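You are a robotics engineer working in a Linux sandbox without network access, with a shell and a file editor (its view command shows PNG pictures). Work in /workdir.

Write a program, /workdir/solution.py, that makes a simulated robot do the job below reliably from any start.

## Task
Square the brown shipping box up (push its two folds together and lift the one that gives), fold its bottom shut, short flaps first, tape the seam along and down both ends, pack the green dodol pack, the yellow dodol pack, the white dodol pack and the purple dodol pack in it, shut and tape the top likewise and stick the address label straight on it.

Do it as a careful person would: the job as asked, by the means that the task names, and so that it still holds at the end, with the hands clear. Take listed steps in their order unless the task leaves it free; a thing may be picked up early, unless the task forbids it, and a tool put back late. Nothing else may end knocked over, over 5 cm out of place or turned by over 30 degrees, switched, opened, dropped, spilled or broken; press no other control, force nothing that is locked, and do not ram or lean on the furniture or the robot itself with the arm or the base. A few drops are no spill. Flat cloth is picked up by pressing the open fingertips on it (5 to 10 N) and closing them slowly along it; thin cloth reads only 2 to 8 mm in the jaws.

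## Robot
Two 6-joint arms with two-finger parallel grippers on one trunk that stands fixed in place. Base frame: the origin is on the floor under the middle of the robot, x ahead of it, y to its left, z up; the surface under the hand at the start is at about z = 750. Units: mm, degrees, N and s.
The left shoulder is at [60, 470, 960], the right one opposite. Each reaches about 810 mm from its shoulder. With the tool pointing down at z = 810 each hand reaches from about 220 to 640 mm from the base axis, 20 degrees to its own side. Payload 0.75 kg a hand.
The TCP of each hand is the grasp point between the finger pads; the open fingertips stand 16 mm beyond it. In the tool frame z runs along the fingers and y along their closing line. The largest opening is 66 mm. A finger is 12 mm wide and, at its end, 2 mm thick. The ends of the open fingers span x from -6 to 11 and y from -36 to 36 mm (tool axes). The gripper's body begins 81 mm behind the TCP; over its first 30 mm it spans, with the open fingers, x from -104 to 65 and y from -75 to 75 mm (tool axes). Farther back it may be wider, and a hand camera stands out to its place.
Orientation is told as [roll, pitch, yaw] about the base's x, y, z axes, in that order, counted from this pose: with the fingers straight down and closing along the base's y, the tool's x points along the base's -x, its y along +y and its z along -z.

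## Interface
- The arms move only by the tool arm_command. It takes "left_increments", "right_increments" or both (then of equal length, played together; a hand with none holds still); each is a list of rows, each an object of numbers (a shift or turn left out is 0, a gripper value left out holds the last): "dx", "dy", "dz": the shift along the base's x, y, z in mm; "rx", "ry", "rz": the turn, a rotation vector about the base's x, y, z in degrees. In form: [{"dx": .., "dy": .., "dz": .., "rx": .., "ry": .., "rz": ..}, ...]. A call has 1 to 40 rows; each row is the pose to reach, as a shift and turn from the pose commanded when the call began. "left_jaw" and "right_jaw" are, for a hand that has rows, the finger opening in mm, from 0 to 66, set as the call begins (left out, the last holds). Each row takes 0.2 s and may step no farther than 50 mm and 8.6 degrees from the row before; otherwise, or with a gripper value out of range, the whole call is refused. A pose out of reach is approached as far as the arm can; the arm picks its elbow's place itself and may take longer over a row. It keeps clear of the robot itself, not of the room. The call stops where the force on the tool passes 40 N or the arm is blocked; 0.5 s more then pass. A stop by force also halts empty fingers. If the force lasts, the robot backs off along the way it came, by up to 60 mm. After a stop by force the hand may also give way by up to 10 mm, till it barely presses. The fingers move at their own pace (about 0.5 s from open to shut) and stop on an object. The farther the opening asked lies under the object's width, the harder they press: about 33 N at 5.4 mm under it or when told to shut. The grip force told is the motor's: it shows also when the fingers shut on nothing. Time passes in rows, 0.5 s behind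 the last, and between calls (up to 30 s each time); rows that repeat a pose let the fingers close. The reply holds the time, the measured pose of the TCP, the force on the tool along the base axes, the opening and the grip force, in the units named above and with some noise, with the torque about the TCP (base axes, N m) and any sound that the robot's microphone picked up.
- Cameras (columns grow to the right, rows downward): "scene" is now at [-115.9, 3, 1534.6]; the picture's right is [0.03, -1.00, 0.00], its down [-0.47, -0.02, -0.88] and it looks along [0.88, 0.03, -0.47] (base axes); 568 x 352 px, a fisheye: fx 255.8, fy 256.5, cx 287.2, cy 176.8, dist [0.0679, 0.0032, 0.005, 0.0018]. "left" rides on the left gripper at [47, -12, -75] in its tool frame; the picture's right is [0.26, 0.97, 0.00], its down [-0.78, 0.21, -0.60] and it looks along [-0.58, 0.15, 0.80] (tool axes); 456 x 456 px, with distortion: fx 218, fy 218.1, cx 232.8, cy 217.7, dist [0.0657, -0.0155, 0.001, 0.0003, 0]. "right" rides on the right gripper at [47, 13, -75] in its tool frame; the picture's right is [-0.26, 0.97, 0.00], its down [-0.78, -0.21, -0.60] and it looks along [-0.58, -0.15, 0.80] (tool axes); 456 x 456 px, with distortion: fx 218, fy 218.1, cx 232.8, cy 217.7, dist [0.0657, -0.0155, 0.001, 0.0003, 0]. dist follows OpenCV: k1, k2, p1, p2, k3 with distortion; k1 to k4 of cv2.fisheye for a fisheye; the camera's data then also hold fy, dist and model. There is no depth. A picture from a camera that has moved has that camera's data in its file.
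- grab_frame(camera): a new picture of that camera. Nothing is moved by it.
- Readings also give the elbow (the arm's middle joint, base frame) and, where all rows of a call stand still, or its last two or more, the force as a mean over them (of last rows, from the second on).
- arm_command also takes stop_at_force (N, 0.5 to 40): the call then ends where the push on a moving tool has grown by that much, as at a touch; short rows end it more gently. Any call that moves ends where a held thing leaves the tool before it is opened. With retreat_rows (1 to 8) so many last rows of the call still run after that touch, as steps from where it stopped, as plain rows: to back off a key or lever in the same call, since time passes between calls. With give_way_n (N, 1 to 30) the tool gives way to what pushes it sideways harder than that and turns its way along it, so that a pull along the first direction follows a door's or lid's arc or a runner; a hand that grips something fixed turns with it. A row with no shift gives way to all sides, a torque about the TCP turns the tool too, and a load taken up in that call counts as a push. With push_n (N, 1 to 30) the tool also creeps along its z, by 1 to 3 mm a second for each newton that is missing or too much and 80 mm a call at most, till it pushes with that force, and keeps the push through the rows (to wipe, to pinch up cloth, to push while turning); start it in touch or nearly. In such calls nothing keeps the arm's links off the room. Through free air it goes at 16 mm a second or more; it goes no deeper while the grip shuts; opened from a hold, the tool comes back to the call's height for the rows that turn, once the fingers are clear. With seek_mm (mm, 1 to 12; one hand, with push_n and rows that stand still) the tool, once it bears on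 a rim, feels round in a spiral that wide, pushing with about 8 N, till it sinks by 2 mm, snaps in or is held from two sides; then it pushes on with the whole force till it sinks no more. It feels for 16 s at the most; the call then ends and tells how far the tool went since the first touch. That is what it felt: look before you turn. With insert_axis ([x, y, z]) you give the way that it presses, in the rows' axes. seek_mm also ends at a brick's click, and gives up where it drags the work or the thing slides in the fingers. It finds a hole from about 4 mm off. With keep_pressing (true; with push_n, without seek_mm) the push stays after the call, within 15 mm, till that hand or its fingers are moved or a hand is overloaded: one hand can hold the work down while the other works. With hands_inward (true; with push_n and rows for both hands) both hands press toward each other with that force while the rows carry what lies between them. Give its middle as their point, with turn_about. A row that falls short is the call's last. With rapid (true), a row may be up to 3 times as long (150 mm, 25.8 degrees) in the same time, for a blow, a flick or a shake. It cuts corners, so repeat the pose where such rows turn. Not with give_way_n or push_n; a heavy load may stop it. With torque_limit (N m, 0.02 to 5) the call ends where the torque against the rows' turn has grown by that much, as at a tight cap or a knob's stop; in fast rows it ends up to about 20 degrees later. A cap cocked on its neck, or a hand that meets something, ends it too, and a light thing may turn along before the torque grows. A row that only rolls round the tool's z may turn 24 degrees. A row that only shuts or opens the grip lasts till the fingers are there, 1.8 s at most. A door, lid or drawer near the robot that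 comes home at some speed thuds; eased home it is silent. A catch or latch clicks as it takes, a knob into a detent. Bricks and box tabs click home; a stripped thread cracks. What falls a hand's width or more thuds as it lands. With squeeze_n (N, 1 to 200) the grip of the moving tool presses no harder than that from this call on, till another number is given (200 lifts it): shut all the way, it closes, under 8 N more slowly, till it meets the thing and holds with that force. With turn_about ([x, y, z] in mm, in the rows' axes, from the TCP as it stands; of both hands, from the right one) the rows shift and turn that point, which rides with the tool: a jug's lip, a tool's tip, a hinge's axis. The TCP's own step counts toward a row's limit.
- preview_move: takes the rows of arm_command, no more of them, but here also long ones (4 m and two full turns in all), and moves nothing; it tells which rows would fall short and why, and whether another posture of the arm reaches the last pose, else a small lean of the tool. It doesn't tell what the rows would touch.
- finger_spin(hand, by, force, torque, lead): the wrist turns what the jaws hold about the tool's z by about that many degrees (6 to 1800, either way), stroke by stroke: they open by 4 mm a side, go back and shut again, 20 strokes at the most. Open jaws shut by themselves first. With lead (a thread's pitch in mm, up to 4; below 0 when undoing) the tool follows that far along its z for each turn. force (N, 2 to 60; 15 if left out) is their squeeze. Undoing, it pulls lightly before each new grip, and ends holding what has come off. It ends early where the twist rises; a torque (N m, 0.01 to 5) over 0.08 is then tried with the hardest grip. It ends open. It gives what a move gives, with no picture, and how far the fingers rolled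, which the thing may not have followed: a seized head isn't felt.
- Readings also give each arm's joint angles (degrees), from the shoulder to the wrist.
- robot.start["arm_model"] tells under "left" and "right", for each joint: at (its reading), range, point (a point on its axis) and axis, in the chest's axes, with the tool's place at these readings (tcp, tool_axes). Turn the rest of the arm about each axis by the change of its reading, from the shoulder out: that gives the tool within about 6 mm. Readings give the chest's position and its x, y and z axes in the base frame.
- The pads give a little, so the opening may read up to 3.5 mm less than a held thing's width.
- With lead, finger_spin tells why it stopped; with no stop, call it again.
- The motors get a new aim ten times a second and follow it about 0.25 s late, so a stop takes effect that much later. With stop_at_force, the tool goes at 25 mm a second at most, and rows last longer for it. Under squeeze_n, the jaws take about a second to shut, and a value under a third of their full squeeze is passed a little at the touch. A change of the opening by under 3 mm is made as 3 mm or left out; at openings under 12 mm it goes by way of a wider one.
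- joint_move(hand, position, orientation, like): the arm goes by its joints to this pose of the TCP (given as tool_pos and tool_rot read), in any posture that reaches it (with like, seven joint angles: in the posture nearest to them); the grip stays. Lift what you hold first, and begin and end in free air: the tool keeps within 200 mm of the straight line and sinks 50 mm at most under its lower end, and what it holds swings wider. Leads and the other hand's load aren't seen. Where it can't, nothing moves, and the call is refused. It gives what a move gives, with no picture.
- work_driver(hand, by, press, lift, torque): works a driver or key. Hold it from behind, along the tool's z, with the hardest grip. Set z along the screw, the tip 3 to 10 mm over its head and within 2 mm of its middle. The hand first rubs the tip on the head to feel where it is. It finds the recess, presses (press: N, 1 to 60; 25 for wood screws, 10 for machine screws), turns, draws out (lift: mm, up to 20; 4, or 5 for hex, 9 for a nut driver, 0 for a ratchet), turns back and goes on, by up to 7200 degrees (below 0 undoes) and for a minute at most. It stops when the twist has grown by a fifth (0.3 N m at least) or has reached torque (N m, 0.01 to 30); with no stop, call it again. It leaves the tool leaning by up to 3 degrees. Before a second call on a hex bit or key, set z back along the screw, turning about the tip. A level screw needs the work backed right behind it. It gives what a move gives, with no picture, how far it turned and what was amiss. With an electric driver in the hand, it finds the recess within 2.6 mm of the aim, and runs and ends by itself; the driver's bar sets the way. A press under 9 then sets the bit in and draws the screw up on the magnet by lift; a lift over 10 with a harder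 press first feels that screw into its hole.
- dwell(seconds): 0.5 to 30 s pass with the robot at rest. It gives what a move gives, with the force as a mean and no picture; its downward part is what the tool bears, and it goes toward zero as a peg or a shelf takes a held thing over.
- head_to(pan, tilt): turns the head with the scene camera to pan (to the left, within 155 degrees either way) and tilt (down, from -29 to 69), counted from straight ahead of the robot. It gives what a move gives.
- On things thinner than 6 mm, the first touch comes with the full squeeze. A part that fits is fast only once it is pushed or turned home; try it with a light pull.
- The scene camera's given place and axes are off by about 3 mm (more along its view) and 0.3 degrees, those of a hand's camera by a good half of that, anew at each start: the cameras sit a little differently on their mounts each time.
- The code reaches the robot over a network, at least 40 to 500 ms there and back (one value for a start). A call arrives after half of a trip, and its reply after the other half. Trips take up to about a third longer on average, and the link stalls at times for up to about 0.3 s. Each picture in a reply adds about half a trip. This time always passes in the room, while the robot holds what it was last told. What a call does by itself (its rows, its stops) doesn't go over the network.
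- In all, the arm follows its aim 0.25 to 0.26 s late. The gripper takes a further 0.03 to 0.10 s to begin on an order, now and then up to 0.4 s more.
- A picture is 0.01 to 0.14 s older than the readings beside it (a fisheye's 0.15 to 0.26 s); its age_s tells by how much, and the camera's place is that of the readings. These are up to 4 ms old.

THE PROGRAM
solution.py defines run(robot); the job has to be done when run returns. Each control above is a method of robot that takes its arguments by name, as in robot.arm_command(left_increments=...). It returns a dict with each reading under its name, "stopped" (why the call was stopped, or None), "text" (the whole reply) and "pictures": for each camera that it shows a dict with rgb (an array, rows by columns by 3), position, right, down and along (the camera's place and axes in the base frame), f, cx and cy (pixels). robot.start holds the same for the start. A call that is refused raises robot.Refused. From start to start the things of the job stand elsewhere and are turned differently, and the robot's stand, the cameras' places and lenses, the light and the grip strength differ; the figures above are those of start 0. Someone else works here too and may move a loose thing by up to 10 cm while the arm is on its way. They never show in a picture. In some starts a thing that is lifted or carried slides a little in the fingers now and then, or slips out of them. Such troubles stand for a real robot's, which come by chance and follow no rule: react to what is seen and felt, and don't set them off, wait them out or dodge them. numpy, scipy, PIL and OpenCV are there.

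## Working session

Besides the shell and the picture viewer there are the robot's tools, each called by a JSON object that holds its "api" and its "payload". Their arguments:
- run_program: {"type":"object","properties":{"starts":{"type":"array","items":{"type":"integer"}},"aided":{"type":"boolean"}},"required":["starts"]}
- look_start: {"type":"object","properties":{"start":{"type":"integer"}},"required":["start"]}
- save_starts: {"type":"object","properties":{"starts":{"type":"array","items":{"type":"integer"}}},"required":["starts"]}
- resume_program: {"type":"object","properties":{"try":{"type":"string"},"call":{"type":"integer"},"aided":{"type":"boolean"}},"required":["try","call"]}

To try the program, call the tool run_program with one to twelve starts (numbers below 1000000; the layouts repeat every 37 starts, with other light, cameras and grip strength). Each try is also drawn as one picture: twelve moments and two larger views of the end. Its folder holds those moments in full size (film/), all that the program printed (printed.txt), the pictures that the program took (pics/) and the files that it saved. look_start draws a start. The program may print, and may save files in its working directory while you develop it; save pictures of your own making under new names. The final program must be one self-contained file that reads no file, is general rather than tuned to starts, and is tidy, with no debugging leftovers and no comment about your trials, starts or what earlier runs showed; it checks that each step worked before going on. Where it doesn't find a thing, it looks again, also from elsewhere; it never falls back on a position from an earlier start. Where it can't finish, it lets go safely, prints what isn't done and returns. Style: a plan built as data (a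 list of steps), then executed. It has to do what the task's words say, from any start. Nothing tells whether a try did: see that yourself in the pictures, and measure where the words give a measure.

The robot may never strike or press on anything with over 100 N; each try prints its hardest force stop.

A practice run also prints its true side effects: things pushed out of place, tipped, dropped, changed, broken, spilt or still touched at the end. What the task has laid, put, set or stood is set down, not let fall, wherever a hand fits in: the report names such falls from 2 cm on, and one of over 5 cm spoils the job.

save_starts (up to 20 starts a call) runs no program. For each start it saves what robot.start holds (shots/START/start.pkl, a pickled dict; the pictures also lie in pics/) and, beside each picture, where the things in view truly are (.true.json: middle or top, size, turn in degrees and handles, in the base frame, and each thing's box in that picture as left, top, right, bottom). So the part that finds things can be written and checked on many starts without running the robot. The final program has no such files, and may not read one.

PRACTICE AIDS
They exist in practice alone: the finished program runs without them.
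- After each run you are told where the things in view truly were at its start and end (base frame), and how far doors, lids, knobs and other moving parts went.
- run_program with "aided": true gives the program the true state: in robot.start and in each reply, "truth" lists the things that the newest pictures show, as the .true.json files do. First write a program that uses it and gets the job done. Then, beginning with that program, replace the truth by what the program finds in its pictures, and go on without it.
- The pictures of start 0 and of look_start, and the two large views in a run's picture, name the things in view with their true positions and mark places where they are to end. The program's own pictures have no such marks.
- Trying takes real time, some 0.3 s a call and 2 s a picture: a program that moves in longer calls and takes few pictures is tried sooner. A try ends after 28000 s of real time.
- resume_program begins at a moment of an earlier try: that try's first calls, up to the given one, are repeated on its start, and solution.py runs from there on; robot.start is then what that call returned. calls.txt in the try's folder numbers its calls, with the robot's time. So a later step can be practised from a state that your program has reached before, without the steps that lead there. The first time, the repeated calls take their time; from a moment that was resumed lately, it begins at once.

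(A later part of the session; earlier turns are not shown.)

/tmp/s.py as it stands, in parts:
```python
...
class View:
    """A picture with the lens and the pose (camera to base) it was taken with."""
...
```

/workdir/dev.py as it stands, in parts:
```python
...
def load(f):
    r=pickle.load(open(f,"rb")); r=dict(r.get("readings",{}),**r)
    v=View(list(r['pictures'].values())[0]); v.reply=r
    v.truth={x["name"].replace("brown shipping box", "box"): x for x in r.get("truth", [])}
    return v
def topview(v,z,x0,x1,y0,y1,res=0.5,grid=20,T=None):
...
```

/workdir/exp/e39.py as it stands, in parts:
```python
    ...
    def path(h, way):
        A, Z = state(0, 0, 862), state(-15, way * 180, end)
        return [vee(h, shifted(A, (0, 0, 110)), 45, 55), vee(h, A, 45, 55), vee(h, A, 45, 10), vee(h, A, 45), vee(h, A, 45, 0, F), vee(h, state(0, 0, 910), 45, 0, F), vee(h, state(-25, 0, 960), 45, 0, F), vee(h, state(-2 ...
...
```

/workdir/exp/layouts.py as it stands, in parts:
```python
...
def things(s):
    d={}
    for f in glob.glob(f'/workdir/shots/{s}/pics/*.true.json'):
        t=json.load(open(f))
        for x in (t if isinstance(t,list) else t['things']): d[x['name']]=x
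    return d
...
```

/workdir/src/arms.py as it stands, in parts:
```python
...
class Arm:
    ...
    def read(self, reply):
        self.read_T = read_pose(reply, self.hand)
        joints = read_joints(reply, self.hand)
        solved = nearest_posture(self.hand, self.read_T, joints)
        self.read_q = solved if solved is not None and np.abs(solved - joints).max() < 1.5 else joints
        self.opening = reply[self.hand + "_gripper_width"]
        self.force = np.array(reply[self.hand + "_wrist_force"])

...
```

View /workdir/v/a.png

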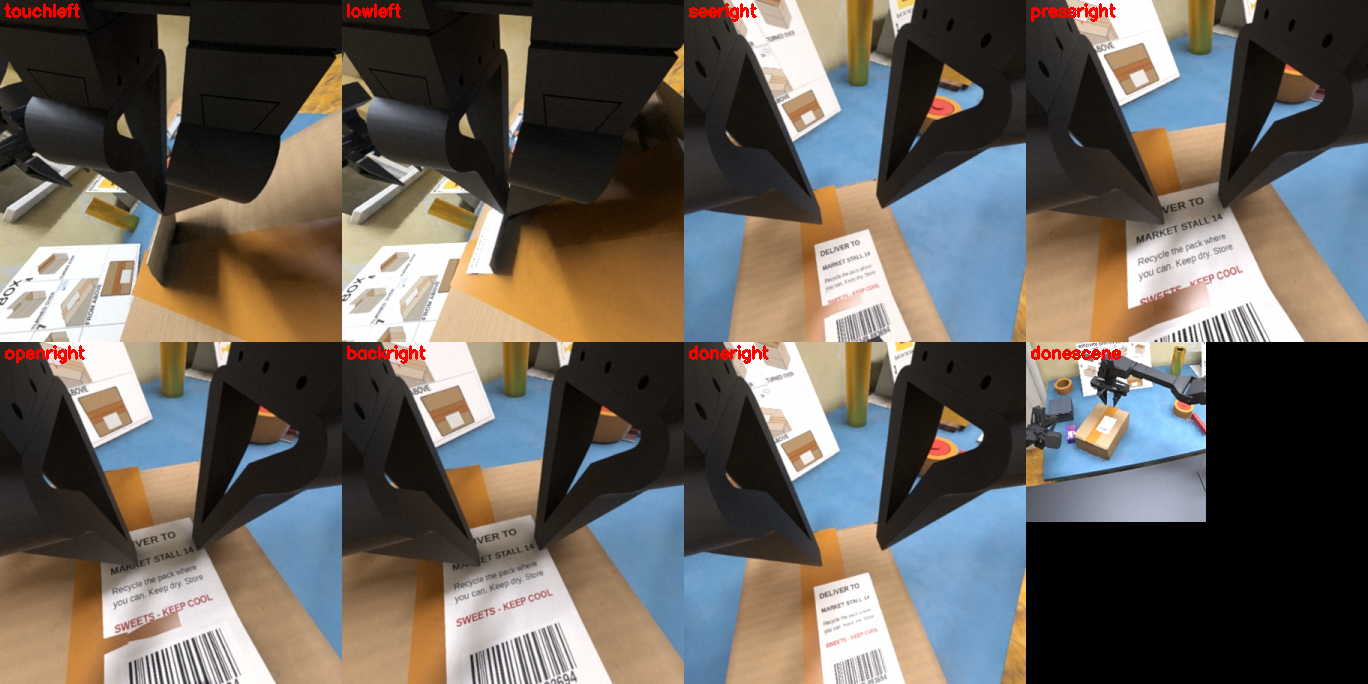

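```bash
cd /workdir
cat exp/e8.py exp/e9.py exp/e11.py exp/e39.py; cat exp/cal.py exp/cal2.py; cat exp/layouts.py; cat dry.py
```

```text
def run(robot):
    b = begin(robot)
    b.call("head_to", pan=-12, tilt=52)
    x0, yB = 440, -207
    PL, PR = vec(3, -3, 12), vec(12, 0, 12)
    def hands(theta, alpha, pre, shift=0, lift=0):
        k = min(theta / 70, 1)
        a, be = math.radians(alpha), math.radians(theta - alpha)
        out = 3 * k - pre
        A = vec(x0, yB - shift + 220 * math.cos(a), 754.5 + 220 * math.sin(a))
        C = vec(x0, yB - shift - 160 * math.cos(be), 756 + 160 * math.sin(be))
        d = unit(A - C)
        RL = tool_axes(lean(-90, 30 + 15 * k), (0, 1, 0))
        RR = tool_axes(lean(90, 10 - 13 * k), (1, 0, 0))
        if RR[1, 0] < 0: RR = RR @ rot(UP, 180)
        return touching(RL, A + d * out + UP * lift, PL), touching(RR, C - d * out + UP * lift, PR)
    def go(states, **kw):
        p = [hands(*s) for s in states]
        return b.go({"left": [x[0] for x in p], "right": [x[1] for x in p]}, **kw)
    def rep(tag):
        A, C = apply(b["left"].T, PL), apply(b["right"].T, PR)
        d = np.linalg.norm(A - C)
        print(tag, "A", A, "C", C, "theta %.0f" % math.degrees(math.acos(np.clip(((d - 5) ** 2 - 220 ** 2 - 160 ** 2) / 2 / 220 / 160, -1, 1))), b["left"].force, b["right"].force)
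        boxtruth(snap(b, "scene", "s_" + tag).reply)
    go([(2, 0, -12, 0, 120), (2, 0, -12, 0, 15)], jaws={"left": 0, "right": 66})
    b.settle("left", "right")
    go([(2, 0, -12, 0, 0)], step=6); show(b, "down")
    go([(2, 0, 7, 0, 0)], step=5); rep("in")
    last = 2
    for th in (12, 30, 60, 90, 112):
        go([(t, 0.22 * t, 7, max(0, t - 12) * 0.9) for t in np.linspace(last, th, 5)[1:]], step=12); rep("t%d" % th)
        last = th
    snap(b, "left", "l0"); snap(b, "right", "r0")
    go([(100, 12, 4, 90), (92, 4, 0, 90)], step=8); rep("relax")
    go([(92, 2, -25, 90), (92, 2, -40, 90, 60)], step=8); rep("off")
    b.call("dwell", seconds=20); rep("wait")

def run(robot):
    b = begin(robot)
    x0, yB = 440, -207
    PL, PR = vec(3, -3, 12), vec(12, 0, 12)
    def hands(theta, alpha, pre, shift=0, lift=0):
        k = min(theta / 70, 1); m = np.clip((theta - 112) / 28, 0, 1)
        a, be = math.radians(alpha), math.radians(theta - alpha)
        out = 3 * k - pre
        A = vec(x0, yB - shift + 220 * math.cos(a), 754.5 + 220 * math.sin(a))
        C = vec(x0, yB - shift - 160 * math.cos(be), 756 + 160 * math.sin(be))
        d = unit(A - C)
        RL = tool_axes(lean(-90, 30 + 15 * k - 10 * m), (0, 1, 0))
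        RR = tool_axes(lean(90, 10 - 13 * k + 28 * m), (1, 0, 0))
        if RR[1, 0] < 0: RR = RR @ rot(UP, 180)
        return touching(RL, A + d * out + UP * lift, PL), touching(RR, C - d * out + UP * lift, PR)
    def go(states, **kw):
        p = [hands(*s) for s in states]
        return b.go({"left": [x[0] for x in p], "right": [x[1] for x in p]}, **kw)
    def rep(tag):
        A, C = apply(b["left"].T, PL), apply(b["right"].T, PR)
        d = np.linalg.norm(A - C)
        print(tag, "A", A, "C", C, "theta %.0f" % math.degrees(math.acos(np.clip(((d - 5) ** 2 - 220 ** 2 - 160 ** 2) / 2 / 220 / 160, -1, 1))), b["left"].force, b["right"].force)
        boxtruth(snap(b, "scene", "s_" + tag).reply)
    go([(112, 25, 7, 60)]); rep("a")
    go([(124, 38, 7, 30), (136, 50, 7, 10)], step=8); rep("b")
    b.call("dwell", seconds=15); rep("c")
    go([(124, 38, 7, 30), (112, 25, 7, 70), (100, 12, 4, 90), (92, 4, 0, 90)], step=12); rep("relax")
    go([(92, 2, -25, 90), (92, 2, -50, 90, 60)], step=12); rep("off")
    b.call("dwell", seconds=10); rep("wait")

def run(robot):
    b = begin(robot)
    B0 = boxpose(snap(b, "scene", "s0").reply)
    h = "right"
    psi = math.radians(0)
    grasp = pose(tool_axes((math.sin(psi), 0, math.cos(psi)), (0, 1, 0)), (0, 81.7, -129 + 22))
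    def state(pitch, yaw, extra):
        a = math.radians(pitch)
        R = rot(UP, yaw) @ rot(Y_AXIS, pitch) @ np.column_stack([(0, 1, 0), (0, 0, 1), (1, 0, 0)])
        return pose(R, (440, -190, 750 + 129 * math.sin(a) + 83.5 * math.cos(a) + extra))
    G0 = B0 @ grasp
    path = [shifted(G0, -40 * G0[:3, 2]), G0] + [state(p, y, 30) @ grasp for p, y in ((0, 0), (20, -5), (40, -15), (60, -30), (75, -45), (85, -60), (90, -75), (90, -90))] + [state(90, -90, 0) @ grasp]
    path, q0 = best_flip(b, h, path)
    b.move("left", shifted(b["left"].aim, (0, 100, 200)))
    b.move(h, shifted(b[h].aim, (0, -40, 1080 - b[h].aim[2, 3])), jaw=40)
    b.swing(h, shifted(path[0], (0, 0, 100)), q0)
    def go(i, j, **kw):
        b.move(h, *path[i:j], **kw); show(b, "%d" % j, h); r = snap(b, "scene", "s%d" % j).reply; boxtruth(r); boxpose(r)
    go(0, 1); b.settle(h)
    go(1, 2, step=15)
    b.grip(h, 0); show(b, "grip", h)
    go(2, 3, step=8)
    go(3, 5, step=15, turn=5)
    go(5, 7, step=15, turn=5)
    go(7, 10, step=15, turn=5)
    go(10, 11, step=6)
    b.grip(h, 40)
    b.move(h, shifted(path[-1], -70 * path[-1][:3, 2]))
    r = snap(b, "scene", "end").reply; boxtruth(r); boxpose(r)

def run(robot):
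    b = begin(robot, sync=False)
    R, L = b["right"], b["left"]
    for h in SIDE: b.swing(h, b[h].T, b[h].q)
    S = station(boxpose(snap(b, "scene", "s0").reply), 862)
    yaw0 = math.degrees(math.atan2(S[1, 0], S[0, 0]))
    diag = unit((113.5, -83.5, 0))
    def state(turn, roll, z, xy=S[:2, 3]): return pose(rot(UP, yaw0 + turn) @ rot(diag, roll), (*xy, z))
    def vee(h, B, pitch, off=0, f=0, w=66):
        s = SIDE[h]
        az = -45 if h == "left" else 135
        flat = lean(az, 90)
        M = tool_axes(lean(az, 90 - pitch), np.cross(flat, UP))
        corner = vec(-s * 113.5, s * 83.5, 0)
        return B @ touching(M, corner + flat * (w / 2 - off - 7.5 * abs(math.sin(math.radians(pitch)))), (3.5, 0, 16)), B[:3, :3] @ diag * s * f
    F = 9
    end = 750 + 930.5 - 862
    def path(h, way):
        A, Z = state(0, 0, 862), state(-15, way * 180, end)
        return [vee(h, shifted(A, (0, 0, 110)), 45, 55), vee(h, A, 45, 55), vee(h, A, 45, 10), vee(h, A, 45), vee(h, A, 45, 0, F), vee(h, state(0, 0, 910), 45, 0, F), vee(h, state(-25, 0, 960), 45, 0, F), vee(h, state(-28, 0, 1010), 0, 0, F)] + [vee(h, state(-28, way * a, 1010), 0, 0, F) for a in range(15, 181, 15)] + [vee(h, state(-25, way * 180, 920), -40, 0, F), vee(h, shifted(Z, (0, 0, 20)), -45, 0, F), vee(h, shifted(Z, (0, 0, -4)), -45, 0, F), vee(h, Z, -45), vee(h, Z, -45, 55), vee(h, shifted(Z, (0, 0, 160)), -45, 70)]
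    for way in (1,):
        try: plans = {h: route(b, h, path(h, way)) for h in SIDE}; good = plans
        except Failed as e: print(way, e)
    P = {h: good[h][0] for h in SIDE}
    for h in SIDE:
        b[h].tip = vec(3.5, 0, 16); b.swing(h, P[h][0], good[h][1])
    def step(tag, i, j, **kw):
        stop = b.go({h: P[h][i:j] for h in SIDE}, **kw); r = snap(b, "scene", tag).reply
        with contextlib.redirect_stdout(io.StringIO()): B = boxpose(r)
        print(tag, *[b[h].T[:3, 3] - b[h].aim[:3, 3] for h in SIDE], *[nearest_posture(h, b[h].told, b[h].read_q) - b[h].read_q for h in SIDE], *[b[h].opening for h in SIDE])
        if not DRY: print("   tips", *[apply(inv(B) @ b[h].T, (3.5, s * 33, 16)) for h in SIDE for s in (1, -1)])
        if stop: raise Failed("stop")
    b.go({h: P[h][1:3] for h in SIDE}, {h: 66 for h in SIDE}); b.settle(*SIDE)
    step("grip", 3, 5, step=4)
    step("up", 5, 6, step=10)
    step("high", 6, 8, step=15, turn=4)
    step("half", 8, 14, turn=5)
    step("k17", 14, 17, turn=5); step("k20", 17, 20, turn=5)
    step("low", 20, 22, step=15, turn=4)
    step("down", 22, 23, step=5)
    step("free", 23, 25, step=10, jaws={h: 66 for h in SIDE})
    step("away", 25, 26)
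exec(open('/workdir/dev.py').read())
from scipy.ndimage import map_coordinates, gaussian_filter
def rim(plates, spacing=8):
    M,A,S=plates; idx=[];loc=[];dirs=[];outs=[]
    for i in range(len(M)):
        for ax in (0,1):
            n=max(2,int(2*S[i,ax]/spacing)); t=(np.arange(n)+0.5)/n*2-1
            for sg in (-1,1):
                for f in (-1,1):
                    l=np.zeros((n,3)); l[:,ax]=t; l[:,1-ax]=sg; l[:,2]=f
                    d=np.zeros((n,3)); d[:,ax]=1
                    idx+=[i]*n; loc.append(l); dirs.append(d)
    idx=np.array(idx); loc=np.concatenate(loc); dirs=np.concatenate(dirs)
    return M[idx]+np.einsum('nij,nj->ni',A[idx],loc*S[idx]), np.einsum('nij,nj->ni',A[idx],dirs)
def outline(v,plates):
    P,D=rim(plates)
    px=v.project(P); t=v.project(P+D)-px; t/=np.linalg.norm(t,axis=1,keepdims=True)+1e-9
    n=np.c_[t[:,1],-t[:,0]]
    h,w=v.rgb.shape[:2]
    ok=(px>4).all(1)&(px[:,0]<w-5)&(px[:,1]<h-5)
    P,px,n=P[ok],px[ok],n[ok]
    H=lambda s: np.isfinite(hits(plates,v.T[:3,3],v.rays(px+n*s)).min(1))
    a,b=H(0.4),H(-0.4); a2,b2=H(5),H(-5)
    k=(a!=b)&(a==a2)&(b==b2)
    n[a]*=-1
    return P[k],px[k],n[k]
def fit(v,box):
    img=v.rgb.astype(float)
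    s=img.sum(2)+30
    g=gaussian_filter((img[...,0]-img[...,2]),0.8)
    val=gaussian_filter(img.max(2),0.8)
    T0=v.T.copy(); plates=box.plates()
    for rng in (30,14,6,3,3):
        P,px,n=outline(v,plates)
        t=np.arange(-rng-3,rng+3.1,0.5)
        Q=px[:,None]+n[:,None]*t[None,:,None]
        S=map_coordinates(g,[Q[...,1],Q[...,0]],order=1,mode='nearest')
        V=map_coordinates(val,[Q[...,1],Q[...,0]],order=1,mode='nearest')
        inn,out=S[:,:-12],S[:,12:]
        e=(S[:,5:-7]-S[:,7:-5])*(inn>20)*(out<-15)
        j=e.argmax(1); ok=(e.max(1)>6)&(j>0)&(j<e.shape[1]-1)
        j=np.clip(j,1,e.shape[1]-2); r=np.arange(len(j))
        den=e[r,j-1]-2*e[r,j]+e[r,j+1]
        off=t[6:-6][j]+0.5*np.clip(0.5*(e[r,j-1]-e[r,j+1])/np.minimum(den,-1e-6),-1,1)
        tgt=px+n*off[:,None]
        def res(p):
            v.T=pose(from_rotvec(p[:3])@T0[:3,:3],T0[:3,3]+p[3:])
            return np.r_[((v.project(P[ok])-tgt[ok])*n[ok]).sum(1),p[:3]/5,p[3:]/20]
        f=least_squares(res,np.zeros(6),loss='soft_l1',f_scale=0.5); res(f.x)
    cov=np.linalg.inv(f.jac.T@f.jac)
    return T0,v.T.copy(),np.median(np.abs(f.fun)),ok.sum(),np.sqrt(np.diag(cov))
if __name__=='__main__':
    R=sys.argv[1]; box=flat_box(*map(float,sys.argv[2:5])); out=[]; ims=[]
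    for f in sorted(glob.glob(R+'/[rl][0-9][0-9].pkl')):
        v=load(f); h='right' if os.path.basename(f)[0]=='r' else 'left'
        T0,T1,m,n,sd=fit(v,box)
        Tr=read_pose(v.reply,h); Tt=T1@inv(T0)@Tr
        out.append(dict(h=h,q=read_joints(v.reply,h),Tr=Tr,Tt=Tt,C0=T0,C1=T1,sd=sd))
        if len(sys.argv)>5: print(os.path.basename(f)[:3],read_joints(v.reply,h).round(0),'dp',Tt[:3,3]-Tr[:3,3],'dr',rotvec(Tt[:3,:3]@Tr[:3,:3].T),'%.2f'%m,n,sd.max().round(1))
        ims.append(draw_plates(v,box.plates(),s=1))
    pickle.dump(out,open(R+'/cal.pkl','wb'))
    cv2.imwrite('/workdir/v/a.png',np.hstack(ims[:3]))
exec(open('/workdir/dev.py').read())
src=open('/workdir/exp/fit_lag.py').read(); exec(src[src.index('def frames'):src.index('for h in SIDE')])
np.set_printoptions(precision=2)
D=pickle.load(open(sys.argv[1]+'/cal.pkl','rb'))
for h in SIDE:
    d=[x for x in D if x['h']==h and x['sd'].max()<3.1]
    for x in d: x['qq']=nearest(h,x['Tr'],x['q']); x['tau']=tau(h,x['qq'])
    for name,mask in (('off',[1]*6+[0]*18),('off+base',[1]*6+[0]*12+[1]*6),('off+cam',[1]*6+[0]*6+[1]*6+[0]*6),('off+grav',[1]*12+[0]*12),('off+grav+cam',[1]*18+[0]*6),('all',[1]*24)):
        mask=np.array(mask)
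        def res(p,raw=False):
            p=p*mask; out=[]
            for x in d:
                T=forward(h,x['qq']+p[:6]+p[6:12]*x['tau'])[0]@pose(from_rotvec(p[12:15]),p[15:18])
                T=pose(from_rotvec(p[18:21])@T[:3,:3],from_rotvec(p[18:21])@(T[:3,3]-shoulder(h))+shoulder(h)+p[21:24])
                out.append(np.r_[T[:3,3]-x['Tt'][:3,3],rotvec(T[:3,:3]@x['Tt'][:3,:3].T)*(1 if raw else 5)])
            return np.array(out) if raw else np.r_[np.concatenate(out),p*0.1]
        f=least_squares(res,np.zeros(24),loss='soft_l1')
        print(h,len(d),name,f.x[mask>0],'rms',np.sqrt((res(f.x,True)**2).mean(0)))
import json,glob,numpy as np,cv2,math
def things(s):
    d={}
    for f in glob.glob(f'/workdir/shots/{s}/pics/*.true.json'):
        t=json.load(open(f))
        for x in (t if isinstance(t,list) else t['things']): d[x['name']]=x
    return d
if __name__=="__main__":
  ims=[]
  for s in range(37):
    d=things(s); im=np.full((220,380,3),255,np.uint8)
    def P(x,y): return (int(190-(y+100)/3),int(220-(x-150)/3))
    def rect(c,sz,yaw,col):
        a=math.radians(yaw);u=np.array([math.cos(a),math.sin(a)]);v=np.array([-u[1],u[0]])
        cv2.polylines(im,[np.array([P(*(np.array(c[:2])+i*u*sz[0]/2+j*v*sz[1]/2)) for i,j in((-1,-1),(1,-1),(1,1),(-1,1))])],True,col,1)
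    for sy in (470,-470):
        cv2.circle(im,P(60,sy),596//3,(200,200,200),1);cv2.circle(im,P(60,sy),739//3,(220,220,160),1)
    line=f'{s:2d}'
    for n,x in d.items():
        if 'pack' in n: rect(x['centre'],x['size'],x['yaw'],(0,150,0))
        if 'feeder' in n or 'label' in n: rect(x['centre'],x['size'],x['yaw'],(0,0,0))
        if 'gun' in n: rect(x['centre'],(306,125),x['yaw'],(0,0,255))
    x=d['brown shipping box inside'];a=math.radians(x['yaw']);c=np.array(x['top'][:2])+80*np.array([math.cos(a),math.sin(a)])+42*np.array([-math.sin(a),math.cos(a)])
    rect(c,(380,258),x['yaw'],(0,100,180))
    pk=np.array([v['centre'][:2] for n,v in d.items() if 'pack' in n])
    print(s,'box',c.round(),x['yaw'],'packs x',pk[:,0].min(),pk[:,0].max(),'y',pk[:,1].min(),pk[:,1].max(),len(pk),'label',d.get('address label',{}).get('centre'),'gun',d.get('red tape gun',{}).get('centre'),d.get('red tape gun',{}).get('yaw'))
    cv2.putText(im,str(s),(2,14),0,0.5,(0,0,0),1); cv2.line(im,P(300,470),P(300,-700),(230,230,230)); cv2.line(im,P(150,0),P(800,0),(230,230,230)); cv2.rectangle(im,(0,0),(379,219),(0,0,0))
    ims.append(im)
  while len(ims)%5: ims.append(ims[0]*0)
  cv2.imwrite('/workdir/v/a.png',np.vstack([np.hstack(ims[i:i+5]) for i in range(0,len(ims),5)]))
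#!/usr/bin/env python3
# dry.py state.pkl [solution.py]: runs the program on a purely kinematic robot (pictures and truth frozen) to check reach
import sys,pickle,os,runpy,numpy as np
S=runpy.run_path(os.path.abspath(sys.argv[2] if len(sys.argv)>2 else '/workdir/solution.py'))
globals().update({k:v for k,v in S.items() if not k.startswith('__')})
r=pickle.load(open(sys.argv[1],'rb'))
class Fake:
    class Refused(Exception): pass
    def __init__(s):
        s.frame=r; s.state=dict(r.get('readings',r)); s.start=dict(s.state); s.state['stopped']=None
        s.T={h:read_pose(s.state,h) for h in SIDE}; s.q={h:read_joints(s.state,h) for h in SIDE}
    def out(s,dt):
        s.state['time_s']+=dt
        for h in SIDE:
            s.state[h+'_tool_pos']=list(s.T[h][:3,3]); s.state[h+'_tool_rot']=euler(s.T[h]); s.state[h+'_joint angles']=list(np.insert(s.q[h],2,0))
        return dict(s.state)
    def arm_command(s,**a):
        n=0
        for h in SIDE:
            A=s.T[h]
            for row in a.get(h+'_increments',[]):
                s.T[h]=pose(from_rotvec([row[k] for k in('rx','ry','rz')])@A[:3,:3],A[:3,3]+[row[k] for k in('dx','dy','dz')])
                s.q[h]=nearest_posture(h,s.T[h],s.q[h]); n=len(a[h+'_increments'])
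            if h+'_jaw' in a: s.state[h+'_gripper_width']=a[h+'_jaw']
        return s.out(0.7+0.2*n)
    def joint_move(s,hand,position,orientation,like):
        s.T[hand]=read_pose({hand+'_tool_pos':position,hand+'_tool_rot':orientation},hand); s.q[hand]=nearest_posture(hand,s.T[hand],np.delete(like,2)); return s.out(2)
    def head_to(s,**a): return s.out(1)
    def dwell(s,seconds): return s.out(seconds)
    def grab_frame(s,camera): return dict(s.frame,pictures={camera:list(s.frame['pictures'].values())[0]})
os.makedirs('/tmp/dry',exist_ok=True); os.chdir('/tmp/dry')
g=S['run'].__globals__
g['DRY']=True
g['Body'].settle=lambda *a,**k:None
for n in ('show','boxtruth'): g[n]=lambda *a,**k:None
f=Fake(); S['run'](f); print('dry ok, t',f.state['time_s'])
```

```bash
cd /workdir; python3 exp/layouts.py | sed 's/  */ /g; s/\.0//g' | cut -c1-140; python3 - <<'E'
import sys; sys.path.insert(0,'/workdir/exp')
from layouts import things
names={}
for s in range(37):
    for n,x in things(s).items():
        if 'shipping box ' in n and 'leaflet' not in n: continue
        names.setdefault(n,[]).append(x)
for n,l in names.items(): print(n,len(l),l[0].get('size'))
E
```

```text
0 box [ 422. -262.] -73 packs x 355 519 y 51 162 4 label [643, 88, 825] gun None None
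1 box [ 434. -176.] -102 packs x 357 478 y 116 235 4 label [629, 223, 825] gun None None
2 box [ 440. -278.] -90 packs x 297 474 y -30 119 4 label [563, 57, 825] gun None None
3 box [ 490. -177.] -90 packs x 380 506 y 98 193 4 label [613, 158, 825] gun None None
4 box [ 490. -177.] -90 packs x 345 504 y 98 219 4 label [613, 158, 825] gun None None
5 box [ 440. -178.] -90 packs x 301 479 y 53 192 4 label [563, 157, 825] gun None None
6 box [ 456. -292.] -121 packs x 367 526 y 13 156 4 label [641, 118, 825] gun [530, -559, 779] -2
7 box [ 430. -160.] -77 packs x 367 562 y 120 252 4 label [663, 189, 825] gun None None
8 box [ 504. -153.] -67 packs x 409 540 y 128 267 4 label [643, 184, 825] gun None None
9 box [ 444. -295.] -93 packs x 345 498 y 13 144 4 label [600, 83, 825] gun None None
10 box [ 499. -247.] -107 packs x 367 525 y 23 133 4 label [669, 103, 825] gun None None
11 box [ 490. -277.] -90 packs x 328 498 y -37 111 4 label [613, 58, 825] gun None None
12 box [ 440. -206.] -98 packs x 293 584 y 51 187 4 label [573, 181, 825] gun None None
13 box [ 478. -185.] -58 packs x 305 434 y 74 205 4 label [549, 139, 825] gun None None
14 box [ 494. -243.] -112 packs x 388 524 y 14 151 4 label [657, 94, 825] gun None None
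15 box [ 496. -171.] -82 packs x 312 480 y 88 198 4 label [616, 117, 825] gun None None
16 box [ 483. -157.] -95 packs x 331 515 y 26 188 4 label [636, 154, 825] gun None None
17 box [ 440. -128.] -90 packs x 316 474 y 147 262 4 label [563, 207, 825] gun None None
18 box [ 490. -226.] -114 packs x 380 498 y 48 142 4 label [613, 107, 825] gun None None
19 box [ 473. -186.] -72 packs x 356 579 y 93 193 4 label [669, 146, 825] gun None None
20 box [439. -89.] -85 packs x 311 472 y 173 299 4 label [576, 194, 825] gun None None
21 box [448. -50.] -81 packs x 302 447 y 165 300 4 label [587, 253, 825] gun None None
22 box [ 383. -105.] -87 packs x 331 487 y 138 249 4 label [577, 103, 825] gun None None
23 box [ 471. -350.] -113 packs x 351 537 y -77 68 4 label [629, -71, 825] gun None None
24 box [ 491. -243.] -118 packs x 360 501 y 10 146 4 label [662, 115, 825] gun None None
25 box [ 397. -258.] -81 packs x 383 510 y 23 133 4 label [639, 90, 825] gun None None
26 box [ 440. -177.] -90 packs x 330 467 y 98 207 4 label [563, 158, 825] gun None None
27 box [ 501. -185.] -97 packs x 311 522 y 19 179 4 label [616, 136, 825] gun None None
28 box [ 517. -208.] -91 packs x 353 524 y 90 210 4 label [676, 116, 825] gun None None
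29 box [ 490. -128.] -90 packs x 352 565 y 101 242 4 label [613, 207, 825] gun None None
30 box [ 450. -219.] -65 packs x 291 495 y 61 175 4 label [622, 124, 825] gun None None
31 box [ 508. -259.] -109 packs x 347 483 y 30 147 4 label [639, 77, 825] gun None None
32 box [452. -87.] -87 packs x 312 458 y 148 264 4 label [563, 208, 825] gun None None
33 box [ 448. -190.] -111 packs x 273 458 y 23 206 4 label [599, 127, 825] gun None None
34 box [ 446. -222.] -76 packs x 325 499 y 76 188 4 label [619, 115, 825] gun None None
35 box [ 453. -133.] -81 packs x 352 552 y 136 252 4 label [632, 127, 825] gun None None
36 box [ 483. -318.] -105 packs x 309 475 y -30 97 4 label [569, -19, 825] gun [519, -615, 779] 11
brown shipping box 27 [220.0, 96.0, 4.0]
green dodol pack 37 [85.0, 48.0, 36.0]
yellow dodol pack 37 [85.0, 48.0, 36.0]
white dodol pack 37 [85.0, 48.0, 36.0]
purple dodol pack 37 [85.0, 48.0, 36.0]
address label 37 [60.0, 90.0, 0.0]
label feeder 32 [120.0, 118.0, 75.0]
red tape gun 2 [307.0, 125.0, 58.0]
```

View /workdir/v/a.png

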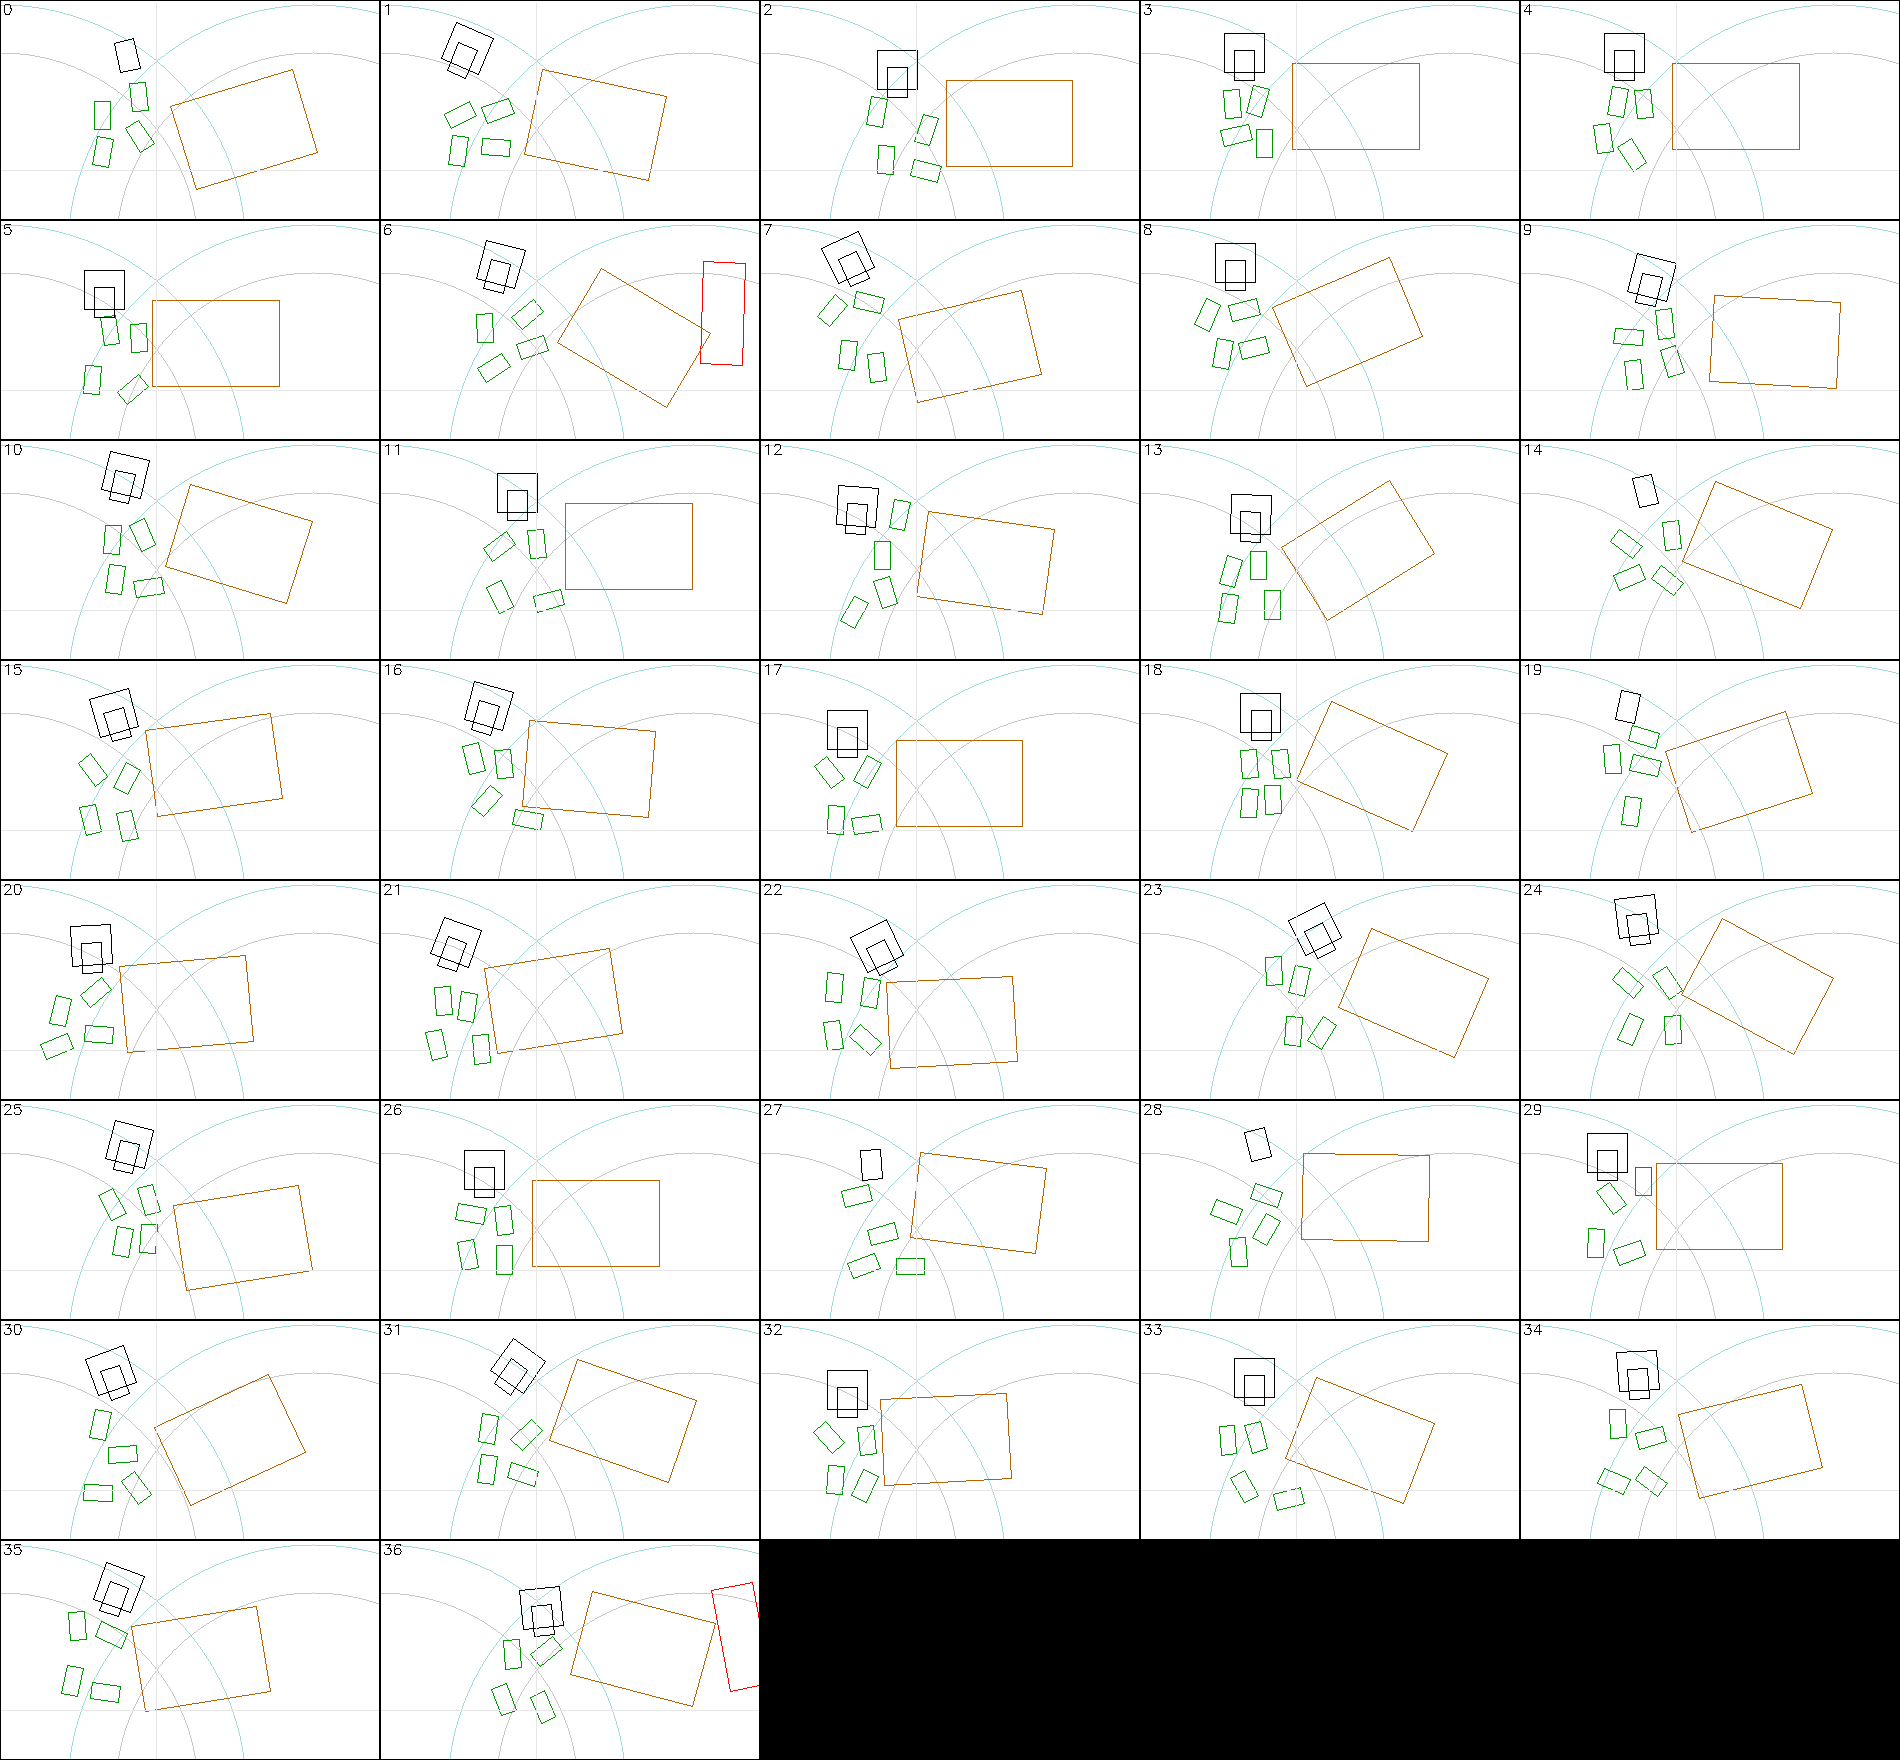

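```bash
cd /workdir; python3 - <<'E'
exec(open('dev.py').read())
ims=[]
for s in range(0,37):
    r=pickle.load(open(f'shots/{s}/start.pkl','rb')); v=View(r['pictures']['scene'])
    im=topview(v,750,200,800,-750,450,res=4,grid=0); cv2.putText(im,str(s),(2,14),0,0.5,(255,255,255),1); ims.append(im)
while len(ims)%5: ims.append(ims[0]*0)
cv2.imwrite('v/a.png',np.vstack([np.hstack(ims[i:i+5]) for i in range(0,len(ims),5)]))
E
```

```text
(no output)
```

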